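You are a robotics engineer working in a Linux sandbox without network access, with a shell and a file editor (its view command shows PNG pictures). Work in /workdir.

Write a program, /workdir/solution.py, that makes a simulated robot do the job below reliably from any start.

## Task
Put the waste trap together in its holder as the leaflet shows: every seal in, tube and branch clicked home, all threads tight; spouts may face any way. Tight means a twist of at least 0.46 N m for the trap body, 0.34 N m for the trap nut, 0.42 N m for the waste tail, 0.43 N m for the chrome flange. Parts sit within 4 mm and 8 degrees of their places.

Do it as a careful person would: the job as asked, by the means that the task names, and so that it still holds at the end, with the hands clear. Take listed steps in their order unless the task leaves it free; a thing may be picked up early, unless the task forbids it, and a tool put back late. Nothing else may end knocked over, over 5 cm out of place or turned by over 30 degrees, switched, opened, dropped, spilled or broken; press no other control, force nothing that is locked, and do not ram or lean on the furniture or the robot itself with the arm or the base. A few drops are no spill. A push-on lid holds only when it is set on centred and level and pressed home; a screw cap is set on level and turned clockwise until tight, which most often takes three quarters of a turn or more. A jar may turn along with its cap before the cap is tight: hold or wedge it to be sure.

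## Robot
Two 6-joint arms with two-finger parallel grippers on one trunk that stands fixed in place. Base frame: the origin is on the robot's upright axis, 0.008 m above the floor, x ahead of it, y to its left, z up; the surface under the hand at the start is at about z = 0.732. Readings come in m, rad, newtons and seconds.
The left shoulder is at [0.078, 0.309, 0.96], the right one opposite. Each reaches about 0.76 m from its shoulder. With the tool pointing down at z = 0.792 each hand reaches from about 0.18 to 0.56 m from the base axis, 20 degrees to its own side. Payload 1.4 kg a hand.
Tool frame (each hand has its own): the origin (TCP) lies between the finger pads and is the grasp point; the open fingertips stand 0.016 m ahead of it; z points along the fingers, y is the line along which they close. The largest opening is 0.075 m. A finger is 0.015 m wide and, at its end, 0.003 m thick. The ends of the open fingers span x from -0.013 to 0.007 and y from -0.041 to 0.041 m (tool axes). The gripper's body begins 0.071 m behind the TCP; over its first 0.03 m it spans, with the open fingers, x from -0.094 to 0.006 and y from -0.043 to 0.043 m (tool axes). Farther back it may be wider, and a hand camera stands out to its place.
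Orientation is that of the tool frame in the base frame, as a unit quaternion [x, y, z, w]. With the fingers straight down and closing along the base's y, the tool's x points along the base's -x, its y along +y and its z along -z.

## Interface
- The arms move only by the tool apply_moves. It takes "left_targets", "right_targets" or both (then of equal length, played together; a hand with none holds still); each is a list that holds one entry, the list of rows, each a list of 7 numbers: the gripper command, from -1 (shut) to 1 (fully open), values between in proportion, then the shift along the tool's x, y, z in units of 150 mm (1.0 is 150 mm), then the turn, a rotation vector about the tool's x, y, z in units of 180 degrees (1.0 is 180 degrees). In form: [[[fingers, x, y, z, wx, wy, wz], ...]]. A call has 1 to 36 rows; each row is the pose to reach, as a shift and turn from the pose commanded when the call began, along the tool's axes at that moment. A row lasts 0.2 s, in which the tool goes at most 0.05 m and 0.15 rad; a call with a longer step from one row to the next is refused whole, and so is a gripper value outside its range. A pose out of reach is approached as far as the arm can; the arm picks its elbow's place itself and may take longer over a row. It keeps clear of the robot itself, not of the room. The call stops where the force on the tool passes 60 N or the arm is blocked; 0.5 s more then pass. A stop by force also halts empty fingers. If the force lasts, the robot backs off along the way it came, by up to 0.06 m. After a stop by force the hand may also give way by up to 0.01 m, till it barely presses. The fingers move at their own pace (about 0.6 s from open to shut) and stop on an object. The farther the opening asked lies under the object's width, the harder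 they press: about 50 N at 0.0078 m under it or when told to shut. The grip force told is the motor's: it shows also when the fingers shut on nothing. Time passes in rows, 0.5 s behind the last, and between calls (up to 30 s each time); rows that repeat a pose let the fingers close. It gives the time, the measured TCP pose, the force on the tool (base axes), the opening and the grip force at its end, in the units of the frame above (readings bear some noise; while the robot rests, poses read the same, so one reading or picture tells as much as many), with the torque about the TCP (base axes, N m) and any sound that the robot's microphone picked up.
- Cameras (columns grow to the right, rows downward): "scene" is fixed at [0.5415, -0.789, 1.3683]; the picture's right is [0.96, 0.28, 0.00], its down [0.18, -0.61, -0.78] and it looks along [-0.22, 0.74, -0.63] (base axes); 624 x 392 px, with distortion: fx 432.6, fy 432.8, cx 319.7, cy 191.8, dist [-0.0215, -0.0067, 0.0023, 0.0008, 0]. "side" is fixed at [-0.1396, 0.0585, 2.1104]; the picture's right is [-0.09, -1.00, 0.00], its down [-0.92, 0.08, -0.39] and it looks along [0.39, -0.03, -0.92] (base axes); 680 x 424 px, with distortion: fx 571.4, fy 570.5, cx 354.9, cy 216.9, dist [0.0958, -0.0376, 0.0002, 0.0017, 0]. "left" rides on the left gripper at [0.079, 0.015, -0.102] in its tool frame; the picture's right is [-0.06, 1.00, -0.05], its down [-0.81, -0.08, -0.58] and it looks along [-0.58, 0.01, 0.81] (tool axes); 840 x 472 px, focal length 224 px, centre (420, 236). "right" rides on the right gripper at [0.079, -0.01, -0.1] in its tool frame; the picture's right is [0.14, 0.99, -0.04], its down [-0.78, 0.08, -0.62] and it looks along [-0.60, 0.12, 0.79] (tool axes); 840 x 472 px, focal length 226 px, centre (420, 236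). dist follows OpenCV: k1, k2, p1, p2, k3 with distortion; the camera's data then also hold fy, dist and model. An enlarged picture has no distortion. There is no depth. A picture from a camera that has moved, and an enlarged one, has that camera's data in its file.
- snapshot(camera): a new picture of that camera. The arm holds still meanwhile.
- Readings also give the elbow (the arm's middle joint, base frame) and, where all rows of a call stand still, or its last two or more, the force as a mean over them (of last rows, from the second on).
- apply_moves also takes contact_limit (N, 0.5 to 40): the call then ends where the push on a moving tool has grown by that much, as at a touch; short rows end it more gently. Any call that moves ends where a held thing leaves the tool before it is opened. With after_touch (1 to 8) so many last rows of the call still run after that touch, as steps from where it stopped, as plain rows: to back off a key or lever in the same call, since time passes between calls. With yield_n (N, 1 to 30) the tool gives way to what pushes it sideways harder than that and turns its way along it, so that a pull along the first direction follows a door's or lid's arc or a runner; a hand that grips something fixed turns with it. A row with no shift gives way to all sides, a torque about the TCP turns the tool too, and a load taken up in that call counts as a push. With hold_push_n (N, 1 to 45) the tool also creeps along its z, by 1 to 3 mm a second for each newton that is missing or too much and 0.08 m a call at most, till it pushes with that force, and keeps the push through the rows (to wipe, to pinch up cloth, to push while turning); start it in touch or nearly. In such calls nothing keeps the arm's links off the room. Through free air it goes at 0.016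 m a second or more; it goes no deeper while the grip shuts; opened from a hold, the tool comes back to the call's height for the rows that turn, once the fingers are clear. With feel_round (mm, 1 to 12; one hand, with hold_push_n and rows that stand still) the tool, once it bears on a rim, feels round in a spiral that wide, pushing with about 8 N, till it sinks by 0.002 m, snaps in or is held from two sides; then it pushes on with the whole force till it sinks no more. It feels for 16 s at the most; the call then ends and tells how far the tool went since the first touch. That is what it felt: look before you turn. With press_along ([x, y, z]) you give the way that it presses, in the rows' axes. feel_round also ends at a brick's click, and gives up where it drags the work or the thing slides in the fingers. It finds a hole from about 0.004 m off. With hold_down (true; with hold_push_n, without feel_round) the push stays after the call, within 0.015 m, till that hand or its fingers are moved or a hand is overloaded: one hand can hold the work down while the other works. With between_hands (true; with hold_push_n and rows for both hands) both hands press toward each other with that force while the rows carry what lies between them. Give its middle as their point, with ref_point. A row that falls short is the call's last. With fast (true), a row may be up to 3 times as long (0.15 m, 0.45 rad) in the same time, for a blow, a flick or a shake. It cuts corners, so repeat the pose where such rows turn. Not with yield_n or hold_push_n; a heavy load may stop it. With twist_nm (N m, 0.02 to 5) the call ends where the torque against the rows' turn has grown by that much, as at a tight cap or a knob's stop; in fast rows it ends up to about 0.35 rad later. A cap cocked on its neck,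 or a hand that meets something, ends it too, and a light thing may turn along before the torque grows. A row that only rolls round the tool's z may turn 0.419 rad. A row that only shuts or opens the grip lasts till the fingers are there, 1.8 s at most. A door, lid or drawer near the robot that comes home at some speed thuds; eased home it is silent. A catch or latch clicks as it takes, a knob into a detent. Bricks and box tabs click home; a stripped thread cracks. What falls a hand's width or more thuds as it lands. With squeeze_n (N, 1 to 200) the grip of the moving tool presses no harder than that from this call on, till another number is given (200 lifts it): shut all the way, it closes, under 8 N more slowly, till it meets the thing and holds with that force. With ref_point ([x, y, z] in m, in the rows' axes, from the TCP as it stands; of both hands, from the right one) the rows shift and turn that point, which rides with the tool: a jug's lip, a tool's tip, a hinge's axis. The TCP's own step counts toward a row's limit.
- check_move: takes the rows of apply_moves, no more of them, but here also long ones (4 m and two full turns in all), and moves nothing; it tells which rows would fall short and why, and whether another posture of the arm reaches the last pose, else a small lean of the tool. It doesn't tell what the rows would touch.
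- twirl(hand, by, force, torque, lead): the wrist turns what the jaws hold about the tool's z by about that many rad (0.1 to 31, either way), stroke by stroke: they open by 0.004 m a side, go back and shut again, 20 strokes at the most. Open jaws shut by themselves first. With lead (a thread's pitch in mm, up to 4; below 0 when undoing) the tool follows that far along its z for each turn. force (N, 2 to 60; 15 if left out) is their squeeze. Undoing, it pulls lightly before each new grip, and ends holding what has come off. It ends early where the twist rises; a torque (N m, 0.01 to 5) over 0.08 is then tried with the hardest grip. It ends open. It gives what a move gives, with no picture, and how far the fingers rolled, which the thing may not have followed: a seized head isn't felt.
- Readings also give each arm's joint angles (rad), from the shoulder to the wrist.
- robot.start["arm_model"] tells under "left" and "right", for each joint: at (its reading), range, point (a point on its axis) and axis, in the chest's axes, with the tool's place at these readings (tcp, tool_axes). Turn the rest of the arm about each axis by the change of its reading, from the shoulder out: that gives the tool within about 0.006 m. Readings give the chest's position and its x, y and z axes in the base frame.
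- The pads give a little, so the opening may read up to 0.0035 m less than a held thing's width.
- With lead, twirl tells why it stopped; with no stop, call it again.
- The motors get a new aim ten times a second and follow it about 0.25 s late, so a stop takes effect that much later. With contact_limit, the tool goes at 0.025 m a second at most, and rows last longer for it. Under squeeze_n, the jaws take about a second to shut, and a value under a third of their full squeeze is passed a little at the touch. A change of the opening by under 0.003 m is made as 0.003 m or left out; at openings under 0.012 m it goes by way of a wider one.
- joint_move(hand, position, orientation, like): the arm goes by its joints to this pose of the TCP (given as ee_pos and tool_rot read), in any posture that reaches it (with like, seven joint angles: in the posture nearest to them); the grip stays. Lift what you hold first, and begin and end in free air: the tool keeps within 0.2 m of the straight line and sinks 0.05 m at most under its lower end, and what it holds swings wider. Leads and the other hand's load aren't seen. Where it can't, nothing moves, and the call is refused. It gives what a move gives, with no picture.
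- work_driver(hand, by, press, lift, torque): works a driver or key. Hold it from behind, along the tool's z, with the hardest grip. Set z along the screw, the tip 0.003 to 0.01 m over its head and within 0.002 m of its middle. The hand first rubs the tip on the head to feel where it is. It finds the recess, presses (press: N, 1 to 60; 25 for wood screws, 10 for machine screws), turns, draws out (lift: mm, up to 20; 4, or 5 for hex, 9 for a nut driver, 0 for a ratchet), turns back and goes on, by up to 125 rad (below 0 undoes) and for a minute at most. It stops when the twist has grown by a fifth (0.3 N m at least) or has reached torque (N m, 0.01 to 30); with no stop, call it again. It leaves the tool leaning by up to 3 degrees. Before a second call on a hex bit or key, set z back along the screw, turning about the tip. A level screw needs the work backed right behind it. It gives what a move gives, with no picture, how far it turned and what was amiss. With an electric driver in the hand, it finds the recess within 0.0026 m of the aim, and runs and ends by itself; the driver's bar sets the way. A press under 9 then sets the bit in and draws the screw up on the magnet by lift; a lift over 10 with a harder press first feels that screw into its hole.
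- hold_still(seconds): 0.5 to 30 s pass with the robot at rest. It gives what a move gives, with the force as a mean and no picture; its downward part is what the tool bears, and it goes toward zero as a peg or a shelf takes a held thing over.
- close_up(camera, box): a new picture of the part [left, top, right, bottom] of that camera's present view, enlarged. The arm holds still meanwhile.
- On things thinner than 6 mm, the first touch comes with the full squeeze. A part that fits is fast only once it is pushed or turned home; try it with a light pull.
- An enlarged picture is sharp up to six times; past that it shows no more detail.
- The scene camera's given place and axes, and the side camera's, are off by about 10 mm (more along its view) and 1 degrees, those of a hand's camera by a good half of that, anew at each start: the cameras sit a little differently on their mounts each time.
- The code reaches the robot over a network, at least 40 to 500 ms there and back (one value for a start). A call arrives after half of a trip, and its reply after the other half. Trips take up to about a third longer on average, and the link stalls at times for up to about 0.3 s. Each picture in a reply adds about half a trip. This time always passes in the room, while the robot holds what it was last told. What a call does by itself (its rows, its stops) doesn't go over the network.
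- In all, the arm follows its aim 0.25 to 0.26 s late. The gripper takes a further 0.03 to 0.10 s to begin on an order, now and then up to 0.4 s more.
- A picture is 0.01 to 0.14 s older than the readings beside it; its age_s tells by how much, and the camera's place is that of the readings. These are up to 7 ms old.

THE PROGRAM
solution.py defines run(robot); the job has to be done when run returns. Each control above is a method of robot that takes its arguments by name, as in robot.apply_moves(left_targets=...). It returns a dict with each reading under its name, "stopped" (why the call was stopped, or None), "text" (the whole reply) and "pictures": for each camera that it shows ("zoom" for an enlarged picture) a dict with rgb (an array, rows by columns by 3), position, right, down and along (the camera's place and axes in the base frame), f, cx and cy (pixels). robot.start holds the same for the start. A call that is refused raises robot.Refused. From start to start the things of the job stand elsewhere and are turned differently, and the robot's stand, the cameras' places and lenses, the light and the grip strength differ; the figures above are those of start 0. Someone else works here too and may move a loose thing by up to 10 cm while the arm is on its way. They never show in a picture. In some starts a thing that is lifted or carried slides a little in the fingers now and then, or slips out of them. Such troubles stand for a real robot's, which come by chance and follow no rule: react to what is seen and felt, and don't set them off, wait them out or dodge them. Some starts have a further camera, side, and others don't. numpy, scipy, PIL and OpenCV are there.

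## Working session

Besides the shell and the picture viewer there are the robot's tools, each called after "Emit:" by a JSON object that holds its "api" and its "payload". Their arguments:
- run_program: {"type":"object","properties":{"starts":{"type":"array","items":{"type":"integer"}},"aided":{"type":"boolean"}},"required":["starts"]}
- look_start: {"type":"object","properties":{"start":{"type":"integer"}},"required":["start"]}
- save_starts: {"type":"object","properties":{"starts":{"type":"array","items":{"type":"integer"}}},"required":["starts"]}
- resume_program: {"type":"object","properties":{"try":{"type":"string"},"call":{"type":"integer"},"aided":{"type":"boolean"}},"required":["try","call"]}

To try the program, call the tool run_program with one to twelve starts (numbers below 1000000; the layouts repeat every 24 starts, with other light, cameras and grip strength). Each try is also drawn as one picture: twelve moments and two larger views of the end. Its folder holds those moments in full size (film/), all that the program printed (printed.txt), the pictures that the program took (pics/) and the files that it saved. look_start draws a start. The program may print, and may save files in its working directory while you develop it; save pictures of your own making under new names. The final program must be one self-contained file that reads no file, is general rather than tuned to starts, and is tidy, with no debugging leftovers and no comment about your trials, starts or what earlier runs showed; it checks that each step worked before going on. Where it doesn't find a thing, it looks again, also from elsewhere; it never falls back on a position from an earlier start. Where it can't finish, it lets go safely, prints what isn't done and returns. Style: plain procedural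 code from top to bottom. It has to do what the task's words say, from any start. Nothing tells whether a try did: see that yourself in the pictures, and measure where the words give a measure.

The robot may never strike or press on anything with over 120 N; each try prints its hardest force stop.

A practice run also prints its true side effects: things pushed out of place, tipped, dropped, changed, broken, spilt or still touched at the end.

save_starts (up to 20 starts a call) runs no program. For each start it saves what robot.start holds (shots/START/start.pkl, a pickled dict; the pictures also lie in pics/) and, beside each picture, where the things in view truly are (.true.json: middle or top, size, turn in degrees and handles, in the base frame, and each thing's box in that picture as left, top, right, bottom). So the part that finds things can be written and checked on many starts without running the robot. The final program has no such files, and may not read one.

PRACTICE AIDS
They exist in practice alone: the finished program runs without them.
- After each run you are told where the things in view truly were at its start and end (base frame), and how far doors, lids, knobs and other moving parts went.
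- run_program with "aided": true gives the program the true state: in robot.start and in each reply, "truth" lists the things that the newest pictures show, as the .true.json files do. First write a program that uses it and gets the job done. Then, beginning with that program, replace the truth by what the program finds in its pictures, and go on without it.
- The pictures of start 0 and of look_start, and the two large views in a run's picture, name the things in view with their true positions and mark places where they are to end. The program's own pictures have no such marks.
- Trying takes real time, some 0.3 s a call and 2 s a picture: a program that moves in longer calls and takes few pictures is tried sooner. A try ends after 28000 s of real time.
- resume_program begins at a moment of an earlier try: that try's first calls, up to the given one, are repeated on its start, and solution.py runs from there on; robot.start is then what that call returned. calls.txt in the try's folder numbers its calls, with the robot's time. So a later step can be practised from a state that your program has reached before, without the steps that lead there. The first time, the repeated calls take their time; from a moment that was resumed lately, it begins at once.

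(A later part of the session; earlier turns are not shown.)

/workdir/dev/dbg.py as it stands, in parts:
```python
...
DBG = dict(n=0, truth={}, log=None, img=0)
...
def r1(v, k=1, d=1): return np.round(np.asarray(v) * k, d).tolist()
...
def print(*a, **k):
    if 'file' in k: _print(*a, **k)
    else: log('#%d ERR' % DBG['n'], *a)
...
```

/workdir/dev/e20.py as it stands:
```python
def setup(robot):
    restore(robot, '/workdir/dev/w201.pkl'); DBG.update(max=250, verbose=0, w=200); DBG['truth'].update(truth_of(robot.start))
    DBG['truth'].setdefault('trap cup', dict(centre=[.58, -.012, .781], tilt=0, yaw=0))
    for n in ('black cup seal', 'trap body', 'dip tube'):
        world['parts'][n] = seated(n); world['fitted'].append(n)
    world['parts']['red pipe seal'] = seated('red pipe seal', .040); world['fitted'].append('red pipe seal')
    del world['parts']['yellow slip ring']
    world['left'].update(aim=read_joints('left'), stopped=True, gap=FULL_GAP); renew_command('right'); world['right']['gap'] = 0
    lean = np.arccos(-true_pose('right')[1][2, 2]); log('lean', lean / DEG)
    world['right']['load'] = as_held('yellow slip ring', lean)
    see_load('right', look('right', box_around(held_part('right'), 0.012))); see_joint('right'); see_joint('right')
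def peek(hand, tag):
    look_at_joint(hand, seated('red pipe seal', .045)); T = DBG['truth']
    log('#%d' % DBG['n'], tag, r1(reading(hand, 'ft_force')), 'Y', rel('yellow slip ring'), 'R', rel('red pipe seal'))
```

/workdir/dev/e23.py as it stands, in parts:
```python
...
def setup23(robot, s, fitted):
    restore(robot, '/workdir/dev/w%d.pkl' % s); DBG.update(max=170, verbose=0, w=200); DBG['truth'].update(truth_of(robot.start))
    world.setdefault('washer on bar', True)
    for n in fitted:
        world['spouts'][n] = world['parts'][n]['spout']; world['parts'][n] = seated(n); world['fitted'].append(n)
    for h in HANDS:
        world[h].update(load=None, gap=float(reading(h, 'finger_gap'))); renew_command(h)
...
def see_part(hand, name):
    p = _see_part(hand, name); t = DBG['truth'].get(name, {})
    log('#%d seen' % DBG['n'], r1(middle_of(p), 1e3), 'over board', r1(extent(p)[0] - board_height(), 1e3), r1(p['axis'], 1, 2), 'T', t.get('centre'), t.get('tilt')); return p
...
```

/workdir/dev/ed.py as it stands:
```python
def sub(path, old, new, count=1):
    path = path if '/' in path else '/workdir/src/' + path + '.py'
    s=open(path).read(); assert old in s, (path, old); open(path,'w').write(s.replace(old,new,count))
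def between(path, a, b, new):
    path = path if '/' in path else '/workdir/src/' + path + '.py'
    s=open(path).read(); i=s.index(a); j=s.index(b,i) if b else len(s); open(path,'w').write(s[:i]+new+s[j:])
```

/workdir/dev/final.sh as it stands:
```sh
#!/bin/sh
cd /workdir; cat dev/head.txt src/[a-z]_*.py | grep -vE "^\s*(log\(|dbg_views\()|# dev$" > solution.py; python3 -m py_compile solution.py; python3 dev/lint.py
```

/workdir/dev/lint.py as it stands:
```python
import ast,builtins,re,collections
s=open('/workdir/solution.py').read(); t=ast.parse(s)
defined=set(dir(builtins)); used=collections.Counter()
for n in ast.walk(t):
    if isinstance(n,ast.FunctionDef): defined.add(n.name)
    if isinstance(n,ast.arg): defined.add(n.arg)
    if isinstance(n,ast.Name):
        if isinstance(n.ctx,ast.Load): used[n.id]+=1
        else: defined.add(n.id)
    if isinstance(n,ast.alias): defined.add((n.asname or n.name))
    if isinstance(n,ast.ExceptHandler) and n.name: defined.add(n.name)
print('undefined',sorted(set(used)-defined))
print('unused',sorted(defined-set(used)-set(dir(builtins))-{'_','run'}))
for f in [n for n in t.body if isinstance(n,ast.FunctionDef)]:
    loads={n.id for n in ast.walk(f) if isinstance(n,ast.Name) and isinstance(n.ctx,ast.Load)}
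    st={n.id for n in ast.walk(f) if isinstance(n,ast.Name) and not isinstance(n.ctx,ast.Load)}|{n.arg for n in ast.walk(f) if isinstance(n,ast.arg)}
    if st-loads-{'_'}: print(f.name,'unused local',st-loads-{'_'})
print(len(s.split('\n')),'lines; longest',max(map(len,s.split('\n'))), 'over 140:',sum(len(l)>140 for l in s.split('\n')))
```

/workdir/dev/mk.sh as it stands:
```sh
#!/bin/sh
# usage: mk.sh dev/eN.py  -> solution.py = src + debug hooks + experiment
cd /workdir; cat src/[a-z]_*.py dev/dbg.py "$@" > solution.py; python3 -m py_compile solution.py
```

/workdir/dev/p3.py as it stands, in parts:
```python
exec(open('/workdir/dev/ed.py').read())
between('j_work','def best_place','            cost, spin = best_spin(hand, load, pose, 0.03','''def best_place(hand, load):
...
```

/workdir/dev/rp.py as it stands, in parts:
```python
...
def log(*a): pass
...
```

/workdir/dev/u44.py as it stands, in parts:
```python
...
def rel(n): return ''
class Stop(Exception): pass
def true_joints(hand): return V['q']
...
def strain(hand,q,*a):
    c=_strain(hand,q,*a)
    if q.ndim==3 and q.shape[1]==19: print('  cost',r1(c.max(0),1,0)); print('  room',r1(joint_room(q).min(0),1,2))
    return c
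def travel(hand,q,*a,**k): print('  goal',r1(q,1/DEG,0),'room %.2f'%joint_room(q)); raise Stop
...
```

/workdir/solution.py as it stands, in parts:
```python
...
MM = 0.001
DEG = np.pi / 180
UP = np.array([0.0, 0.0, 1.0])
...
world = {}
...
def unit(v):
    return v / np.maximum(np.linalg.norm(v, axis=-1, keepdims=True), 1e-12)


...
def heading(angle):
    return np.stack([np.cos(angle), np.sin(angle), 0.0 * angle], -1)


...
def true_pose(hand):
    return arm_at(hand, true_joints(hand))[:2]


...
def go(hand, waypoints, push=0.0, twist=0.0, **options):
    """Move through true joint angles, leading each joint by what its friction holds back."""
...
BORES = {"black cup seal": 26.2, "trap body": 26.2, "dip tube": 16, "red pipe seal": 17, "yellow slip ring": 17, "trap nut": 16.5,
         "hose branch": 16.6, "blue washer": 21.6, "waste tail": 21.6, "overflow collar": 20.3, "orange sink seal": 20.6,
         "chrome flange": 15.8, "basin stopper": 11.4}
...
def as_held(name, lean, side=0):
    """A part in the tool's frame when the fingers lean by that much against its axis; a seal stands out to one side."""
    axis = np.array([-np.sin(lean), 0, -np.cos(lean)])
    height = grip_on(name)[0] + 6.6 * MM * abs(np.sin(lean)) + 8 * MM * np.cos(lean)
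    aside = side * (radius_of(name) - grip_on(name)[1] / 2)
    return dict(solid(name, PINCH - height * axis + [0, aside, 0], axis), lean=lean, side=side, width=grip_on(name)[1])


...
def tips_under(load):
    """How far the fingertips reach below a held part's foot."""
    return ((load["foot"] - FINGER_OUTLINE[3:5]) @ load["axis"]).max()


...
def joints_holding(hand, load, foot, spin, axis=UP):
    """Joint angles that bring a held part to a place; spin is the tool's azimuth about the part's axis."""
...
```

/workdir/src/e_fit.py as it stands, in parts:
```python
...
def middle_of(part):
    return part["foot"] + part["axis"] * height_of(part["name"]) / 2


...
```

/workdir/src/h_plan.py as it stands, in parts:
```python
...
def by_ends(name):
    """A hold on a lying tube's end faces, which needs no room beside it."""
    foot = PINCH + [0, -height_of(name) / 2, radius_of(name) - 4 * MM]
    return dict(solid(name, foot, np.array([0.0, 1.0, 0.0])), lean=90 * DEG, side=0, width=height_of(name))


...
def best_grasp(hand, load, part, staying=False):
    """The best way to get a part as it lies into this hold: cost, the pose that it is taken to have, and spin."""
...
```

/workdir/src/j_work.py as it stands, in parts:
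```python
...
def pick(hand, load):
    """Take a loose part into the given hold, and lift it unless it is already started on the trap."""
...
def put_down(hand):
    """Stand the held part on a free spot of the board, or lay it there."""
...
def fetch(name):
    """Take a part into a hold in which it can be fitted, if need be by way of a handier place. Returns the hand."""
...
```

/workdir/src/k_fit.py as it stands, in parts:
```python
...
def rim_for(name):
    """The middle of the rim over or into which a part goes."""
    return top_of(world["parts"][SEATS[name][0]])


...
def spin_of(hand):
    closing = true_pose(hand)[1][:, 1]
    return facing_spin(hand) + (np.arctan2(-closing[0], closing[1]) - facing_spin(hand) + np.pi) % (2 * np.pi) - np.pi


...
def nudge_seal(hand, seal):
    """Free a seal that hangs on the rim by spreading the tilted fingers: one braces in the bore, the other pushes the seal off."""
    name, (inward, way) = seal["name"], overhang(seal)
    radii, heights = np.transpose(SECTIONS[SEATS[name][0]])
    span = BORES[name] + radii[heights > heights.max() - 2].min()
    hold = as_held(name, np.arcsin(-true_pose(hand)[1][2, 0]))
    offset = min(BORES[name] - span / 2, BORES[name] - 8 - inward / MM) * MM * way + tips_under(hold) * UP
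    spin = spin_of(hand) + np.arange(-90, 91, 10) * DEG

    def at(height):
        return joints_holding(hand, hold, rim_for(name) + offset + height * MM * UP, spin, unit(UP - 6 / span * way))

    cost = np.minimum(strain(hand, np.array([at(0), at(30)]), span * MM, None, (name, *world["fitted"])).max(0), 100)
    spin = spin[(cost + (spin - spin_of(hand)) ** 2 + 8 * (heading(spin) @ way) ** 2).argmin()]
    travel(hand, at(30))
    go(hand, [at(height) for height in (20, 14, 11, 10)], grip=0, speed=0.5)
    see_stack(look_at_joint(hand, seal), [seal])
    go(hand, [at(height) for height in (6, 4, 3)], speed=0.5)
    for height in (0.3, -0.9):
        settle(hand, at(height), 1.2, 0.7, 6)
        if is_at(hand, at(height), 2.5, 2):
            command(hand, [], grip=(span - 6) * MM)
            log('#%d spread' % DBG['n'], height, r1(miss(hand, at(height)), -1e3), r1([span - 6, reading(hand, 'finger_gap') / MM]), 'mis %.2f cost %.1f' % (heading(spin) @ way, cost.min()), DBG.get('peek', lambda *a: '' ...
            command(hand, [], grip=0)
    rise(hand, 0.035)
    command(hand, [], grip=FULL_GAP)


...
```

```bash
cd /workdir && python3 - <<'EOF'
exec(open('/workdir/dev/ed.py').read())
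s=open('/workdir/src/k_fit.py').read()
a=s.index('    hold = as_held(name, np.arcsin(-true_pose(hand)[1][2, 0]))\n'); b=s.index('    travel(hand, at(30))\n    go(hand, [at(height) for height in (20, 14, 11, 10)], grip=0')
new='''    offset = min(BORES[name] - span / 2, BORES[name] - 8 - inward / MM) * MM * way
    spins, lean, options = spin_of(hand) + np.arange(-90, 91, 10) * DEG, np.arcsin(-true_pose(hand)[1][2, 0]), []

    def joints(hold, spin, height):
        return joints_holding(hand, hold, rim_for(name) + offset + (tips_under(hold) + height * MM) * UP, spin, unit(UP - 6 / span * way))

    for hold in (as_held(name, angle * DEG) for angle in range(0, 61, 4)):
        cost = strain(hand, np.array([joints(hold, spins, height) for height in (0, 30)]), span * MM, None, (name, *world["fitted"]))
        cost = cost.max(0) + (spins - spin_of(hand)) ** 2 + 8 * (heading(spins) @ way) ** 2 + 8 * (hold["lean"] - lean) ** 2
        options.append((cost.min(), hold, spins[cost.argmin()]))
    cost, *stance = min(options, key=lambda option: option[0])
    log('  nudge', round(cost, 1), 'lean', round(lean / DEG), round(stance[0]['lean'] / DEG), 'mis %.2f' % (heading(stance[1]) @ way))
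    if cost == np.inf:
        raise RuntimeError(f"the {name} hangs on the rim, out of the fingers' reach")

    def at(height):
        return joints(*stance, height)

'''
s=s[:a]+new+s[b:]
s=s.replace("'mis %.2f cost %.1f' % (heading(spin) @ way, cost.min()), ","")
open('/workdir/src/k_fit.py','w').write(s)
EOF
sed -i 's/    if q.ndim==3 and q.shape\[1\]==19: .*/    pass/; s/^class Stop/def log(*a): a[0]=="  nudge" and print(*a)\nclass Stop/' dev/u44.py; python3 dev/u44.py; sh dev/final.sh; grep -n -A38 "^def nudge_seal" solution.py
```

```text
672 True [4.0, -1.1] 12.9 4.5 [-1.0, -0.1, 0.0] q [28.0, 35.0, 62.0, 30.0, 6.0, 7.0] lean 52.2 stack [0.1, -0.1, 57.3]
  nudge 3.4 lean 52 60 mis -0.43
  goal [18.0, 49.0, 39.0, 51.0, 43.0, -29.0] room 0.24
692 True [3.6, -1.8] 6.5 3.7 [-0.7, -0.7, 0.0] q [23.0, 52.0, 28.0, 60.0, 22.0, -13.0] lean 43.7 stack [-0.1, -0.2, 57.3]
  nudge 5.9 lean 44 60 mis -0.69
  goal [36.0, 45.0, 46.0, 44.0, -34.0, 21.0] room 0.36
714 the trap does not stand as it did [0.0, -3.7] 0.0 -1000.0 [-0.8, 0.6, -0.0] q [-35.0, 33.0, 70.0, 17.0, 2.0, -1.0] lean 60.4 stack [-0.1, -0.2, 57.3]
  nudge 7.7 lean 60 60 mis -0.91
  goal [-37.0, 47.0, 43.0, 42.0, 21.0, -13.0] room 0.29
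undefined []
unused []
2345 lines; longest 140 over 140: 0
2091:def nudge_seal(hand, seal):
2092-    """Free a seal that hangs on the rim by spreading the tilted fingers: one braces in the bore, the other pushes the seal off."""
2093-    name, (inward, way) = seal["name"], overhang(seal)
2094-    radii, heights = np.transpose(SECTIONS[SEATS[name][0]])
2095-    span = BORES[name] + radii[heights > heights.max() - 2].min()
2096-    offset = min(BORES[name] - span / 2, BORES[name] - 8 - inward / MM) * MM * way
2097-    spins, lean, options = spin_of(hand) + np.arange(-90, 91, 10) * DEG, np.arcsin(-true_pose(hand)[1][2, 0]), []
2098-
2099-    def joints(hold, spin, height):
2100-        return joints_holding(hand, hold, rim_for(name) + offset + (tips_under(hold) + height * MM) * UP, spin, unit(UP - 6 / span * way))
2101-
2102-    for hold in (as_held(name, angle * DEG) for angle in range(0, 61, 4)):
2103-        cost = strain(hand, np.array([joints(hold, spins, height) for height in (0, 30)]), span * MM, None, (name, *world["fitted"]))
2104-        cost = cost.max(0) + (spins - spin_of(hand)) ** 2 + 8 * (heading(spins) @ way) ** 2 + 8 * (hold["lean"] - lean) ** 2
2105-        options.append((cost.min(), hold, spins[cost.argmin()]))
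2106-    cost, *stance = min(options, key=lambda option: option[0])
2107-    if cost == np.inf:
2108-        raise RuntimeError(f"the {name} hangs on the rim, out of the fingers' reach")
2109-
2110-    def at(height):
2111-        return joints(*stance, height)
2112-
2113-    travel(hand, at(30))
2114-    go(hand, [at(height) for height in (20, 14, 11, 10)], grip=0, speed=0.5)
2115-    see_stack(look_at_joint(hand, seal), [seal])
2116-    go(hand, [at(height) for height in (6, 4, 3)], speed=0.5)
2117-    for height in (0.3, -0.9):
2118-        settle(hand, at(height), 1.2, 0.7, 6)
2119-        if is_at(hand, at(height), 2.5, 2):
2120-            command(hand, [], grip=(span - 6) * MM)
2121-            command(hand, [], grip=0)
2122-    rise(hand, 0.035)
2123-    command(hand, [], grip=FULL_GAP)
2124-
2125-
2126-def locate_on_trap(name, view):
2127-    """The likeliest pose of a part between its rim and its seat, and a score for it."""
2128-    guesses = [seated(name, short) for short in np.arange(0, SEATS[name][1] + 4, 6) * MM]
2129-    if name in RINGS:
```

```bash
cd /workdir && cat > dev/e25.py <<'EOF'
def run(robot):
    setup23(robot, 229, ('black cup seal', 'trap body')); name = DBG['name'] = 'dip tube'; DBG['max'] = 200
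    see_part('left', name)
    for _ in range(3):
        try:
            log('cost', best_grasp('left', by_ends(name), world['parts'][name])[0])
            pick('left', by_ends(name)); put_down('left'); log('down', r1(middle_of(world['parts'][name]), 1e3)); fetch(name); break
        except RuntimeError as e: print(e)
EOF
sh dev/mk.sh dev/e23.py dev/e25.py
```

```text
(no output)
```

Emit:
{"api": "resume_program", "payload": {"try": "067_start229", "call": 173, "aided": true}}

```text
start 229: the program ran to its end; ended at 459 s after 68 calls; force stops 0; side effects: st tube is still touched; picture: runs/077_start229/film.png
truly, at the start (base frame, m): black cup seal middle [0.416, 0.184, 0.753], turned -86.0 degrees; red pipe seal middle [0.505, 0.292, 0.753], turned -93.0 degrees; yellow slip ring middle [0.439, -0.172, 0.753], turned 103.0 degrees; blue washer middle [0.539, -0.256, 0.753], turned 79.0 degrees; overflow collar middle [0.646, -0.24, 0.753], turned -20.0 degrees; orange sink seal middle [0.407, 0.283, 0.754], turned -92.0 degrees; basin stopper middle [0.544, 0.335, 0.756], turned 169.0 degrees; trap body middle [0.392, 0.077, 0.775], turned 122.0 degrees; dip tube middle [0.661, 0.191, 0.759], turned 166.0 degrees; trap nut middle [0.462, -0.068, 0.755], turned -145.0 degrees; hose branch middle [0.538, 0.17, 0.771], turned -95.0 degrees; waste tail middle [0.474, 0.407, 0.764], turned 2.0 degrees; chrome flange middle [0.477, -0.234, 0.757], turned 123.0 degrees; green work board middle [0.511, 0.065, 0.745], turned -86.0 degrees; trap cup middle [0.554, 0.068, 0.769], turned -86.0 degrees; numbered head middle [0.59, 0.654, 0.841], turned -86.0 degrees
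truly, at the end (base frame, m): black cup seal middle [0.554, 0.068, 0.781], turned -46.0 degrees; red pipe seal middle [0.505, 0.292, 0.753], turned -93.0 degrees; yellow slip ring middle [0.439, -0.172, 0.753], turned 103.0 degrees; blue washer middle [0.539, -0.256, 0.753], turned 79.0 degrees; overflow collar middle [0.646, -0.24, 0.753], turned -20.0 degrees; orange sink seal middle [0.407, 0.283, 0.754], turned -92.0 degrees; basin stopper middle [0.544, 0.335, 0.756], turned 169.0 degrees; trap body middle [0.56, 0.059, 0.815], turned -55.0 degrees; dip tube middle [0.44, 0.055, 0.833], turned 37.0 degrees; trap nut middle [0.462, -0.068, 0.755], turned -145.0 degrees; hose branch middle [0.538, 0.17, 0.771], turned -95.0 degrees; chrome flange middle [0.477, -0.234, 0.757], turned 123.0 degrees; green work board middle [0.511, 0.065, 0.745], turned -86.0 degrees; trap cup middle [0.554, 0.068, 0.769], turned -88.0 degrees; leaflet middle [0.811, 0.084, 0.865], turned -85.0 degrees
```

```bash
cd /workdir && cat runs/077_start229/log.txt | cut -c1-200; sh dev/mk.sh dev/e20.py dev/e22.py
```

```text
#3 seen [671.5, 202.0, 751.8] over board -2.8 [-0.01, 1.0, -0.02] T [0.67, 0.191, 0.759] 90
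cost 1.915408715492608
#3 PICK dip tube left lean 90 0 t 379
#5 seen [672.4, 202.1, 751.4] over board -2.8 [-0.02, 1.0, 0.0] T [0.67, 0.191, 0.759] 90
  settle 3 [1.2, -0.5, 6.7] [0.2, 0.2, -1.3]
#10 before l p [100.6, 123.4, 31.7] a-q [-0.1, -1.3, -0.0, -0.0, 0.2, -0.1] F [1.7, -1.7, 0.2] Tz -0.03 g 74.9 0.1  
#12 after l p [100.8, 123.6, 32.7] a-q [-0.1, -1.0, -0.3, 0.1, 0.2, -0.1] F [2.1, -0.1, -0.9] Tz 0.03 g 0.0 38.4  
#13 ERR the grasp missed the dip tube
cost 3.481141353379452
#13 PICK dip tube left lean 90 0 t 390
#15 seen [682.0, 198.4, 748.2] over board -6.6 [-0.05, 1.0, -0.02] T [0.691, 0.191, 0.747] 90
  settle 2 [5.0, 0.2, 10.7] [1.3, 0.4, 0.8]
#19 before l p [110.9, 119.8, 30.3] a-q [-0.1, 1.0, -0.4, -0.4, -0.3, 0.2] F [-2.2, 0.0, 1.5] Tz 0.05 g 75.0 0.1  
#21 after l p [112.3, 119.4, 29.3] a-q [-0.1, 0.9, -0.7, 0.4, -0.2, 0.0] F [-3.0, 0.8, 0.0] Tz 0.0 g 0.0 42.3  
#22 ERR the grasp missed the dip tube
cost 5.809421935350404
#22 PICK dip tube left lean 90 0 t 399
#24 seen [694.1, 201.5, 740.0] over board -14.6 [-0.06, 1.0, -0.02] T [0.691, 0.191, 0.747] 90
#26 seen [691.3, 202.1, 741.5] over board -13.1 [-0.06, 1.0, -0.02] T [0.691, 0.191, 0.747] 90
  settle 1 [1.0, -2.5, 6.5] [-0.7, -0.5, 0.6]
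#29 before l p [122.1, 123.8, 22.7] a-q [0.3, 1.2, 0.1, -0.5, 0.8, -0.0] F [0.0, 0.3, 0.6] Tz 0.02 g 75.0 0.0  
#31 after l p [122.4, 124.1, 22.8] a-q [0.3, 1.1, 0.2, -0.6, 0.8, 0.1] F [-2.5, 0.5, 0.0] Tz 0.01 g 70.6 55.7  
#33 picked gap 70.6 off [0.5, 0.7, 5.7] [4.4, -0.3, -3.7]
down [441.9, 67.9, 752.8]
#42 PICK dip tube left lean -45 0 t 422
#44 seen [440.2, 68.2, 753.2] over board -0.9 [-0.85, 0.52, 0.0] T [0.437, 0.06, 0.758] 90
  settle 1 [-1.7, -0.9, 1.2] [-0.7, 0.1, 1.3]
#47 before l p [-141.9, 4.8, 24.7] a-q [0.2, 0.5, 0.1, -0.4, 0.4, 0.3] F [-0.6, 0.4, 1.3] Tz 0.01 g 47.0 0.0  
#49 after l p [-141.4, 4.5, 25.1] a-q [0.3, 0.5, 0.1, -0.1, 0.2, 0.3] F [-0.6, -0.9, 1.3] Tz 0.02 g 30.6 56.0  
#51 picked gap 30.6 off [2.1, -0.5, 3.6] [-0.3, 1.0, -0.2]
#59 PICK dip tube left lean 30 0 t 447
#61 seen [441.0, 64.0, 771.9] over board -1.2 [0.01, 0.0, 1.0] T [0.438, 0.056, 0.778] 0
  settle 1 [0.4, 0.0, 3.8] [-0.6, 0.1, -1.0]
#64 before l p [-119.4, -12.1, 63.1] a-q [0.2, 0.9, -0.2, 0.3, -0.4, -0.3] F [-0.3, -0.4, -0.6] Tz 0.02 g 46.6 0.0  
#66 after l p [-119.8, -12.0, 62.4] a-q [0.1, 0.7, -0.0, 0.1, -0.3, -0.1] F [0.0, 0.1, 0.8] Tz -0.01 g 30.9 55.6  
#68 picked gap 30.9 off [-2.6, 0.4, -1.0] [0.0, -0.7, -0.0]
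```

Emit:
{"api": "resume_program", "payload": {"try": "046_start138", "call": 82, "aided": true}}

```text
start 138: the program ran to its end; ended at 271 s after 24 calls; force stops 0; side effects: none; picture: runs/078_start138/film.png
truly, at the start (base frame, m): black cup seal middle [0.331, 0.068, 0.759], turned 76.0 degrees; red pipe seal middle [0.308, -0.283, 0.759], turned -102.0 degrees; yellow slip ring middle [0.439, 0.163, 0.759], turned -89.0 degrees; blue washer middle [0.397, -0.381, 0.759], turned -94.0 degrees; overflow collar middle [0.54, -0.263, 0.759], turned 31.0 degrees; orange sink seal middle [0.345, 0.169, 0.76], turned -104.0 degrees; basin stopper middle [0.554, 0.059, 0.763], turned -63.0 degrees; trap body middle [0.43, -0.167, 0.781], turned -8.0 degrees; dip tube middle [0.504, 0.263, 0.765], turned 21.0 degrees; trap nut middle [0.238, -0.382, 0.761], turned 109.0 degrees; hose branch middle [0.333, -0.094, 0.777], turned 153.0 degrees; waste tail middle [0.505, 0.158, 0.77], turned 79.0 degrees; chrome flange middle [0.367, -0.269, 0.763], turned -67.0 degrees; green work board middle [0.413, -0.062, 0.751], turned -94.0 degrees; trap cup middle [0.455, -0.065, 0.775], turned -94.0 degrees
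truly, at the end (base frame, m): black cup seal middle [0.455, -0.065, 0.796], turned 26.0 degrees; red pipe seal middle [0.308, -0.283, 0.759], turned -102.0 degrees; yellow slip ring middle [0.439, 0.163, 0.759], turned -89.0 degrees; blue washer middle [0.397, -0.381, 0.759], turned -94.0 degrees; overflow collar middle [0.54, -0.263, 0.759], turned 31.0 degrees; orange sink seal middle [0.345, 0.169, 0.76], turned -104.0 degrees; basin stopper middle [0.554, 0.059, 0.763], turned -63.0 degrees; trap body middle [0.43, -0.167, 0.781], turned -8.0 degrees; dip tube middle [0.506, 0.262, 0.765], turned -37.0 degrees; trap nut middle [0.238, -0.382, 0.761], turned 109.0 degrees; hose branch middle [0.333, -0.094, 0.777], turned 153.0 degrees; waste tail middle [0.505, 0.158, 0.77], turned 79.0 degrees; chrome flange middle [0.367, -0.269, 0.763], turned -67.0 degrees; trap cup middle [0.455, -0.064, 0.775], turned -94.0 degrees; green work board middle [0.413, -0.062, 0.751], turned -94.0 degrees; leaflet middle [0.702, -0.089, 0.871], turned -93.0 degrees
```

```bash
cd /workdir && sh dev/final.sh >/dev/null; cat runs/078_start138/log.txt | cut -c1-200
```

```text
#65 on trap black cup seal [3.1, -5.5] 23 0.73 oh 5.2 T [-2.0, 3.0, -5.0] t24 ct0
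  nudge 0.0 lean 13 12 mis 0.05
  settle 5 [-1.9, 0.3, 2.6] [-0.7, -0.6, -0.4]
#75 spread 0.3 [-1.1, 0.1, -0.2] [41.7, 39.8] T [0.0, -1.0, -7.0] t12 ct0
  settle 4 [0.6, -0.4, 1.6] [0.1, 0.2, 0.3]
#82 spread -0.9 [-0.4, 0.0, -0.7] [41.7, 41.2] T [0.0, -1.0, -7.0] t12 ct0
#87 on trap black cup seal [4.2, -6.3] 12 0.58 oh 1.4 T [0.0, -1.0, -7.0] t12 ct0
True True t 34.400000000000034
```

```bash
cd /workdir && cp -r src dev/src_bak_079; for s in 5 11 17; do timeout 180 python3 dev/mock.py $s 2>&1 | tail -3 | cut -c1-120; done; sh dev/final.sh; grep -c "DBG\|log(" solution.py; grep -n "log(" solution.py; cp solution.py dev/solution_079.py
```

```text
5 total 712 290 90 ['black 19s 11c 7p cpu0', 'trap 94s 28c 5p cpu1', 'dip 59s 29c 12p cpu3', 'red 18s 10c 7p cpu0', 'yel
11 total 723 295 89 ['black 19s 11c 7p cpu0', 'trap 99s 32c 5p cpu1', 'dip 60s 29c 12p cpu4', 'red 18s 10c 7p cpu0', 'ye
    ~~~~~^^^
  File "<string>", line 48, in found
FileNotFoundError: [Errno 2] No such file or directory: '/workdir/runs/008_start17/world.pkl'
undefined []
unused []
2345 lines; longest 140 over 140: 0
2
844:    red, green, blue = np.moveaxis(np.float32(gamma) * np.log((np.float32(colours) + 10) / 265), -1, 0)
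853:    world[hand]["gamma"] = (np.log((BOARD_COLOUR + 10) / 265) / np.log((board + 10) / 265)) ** 0.55
```

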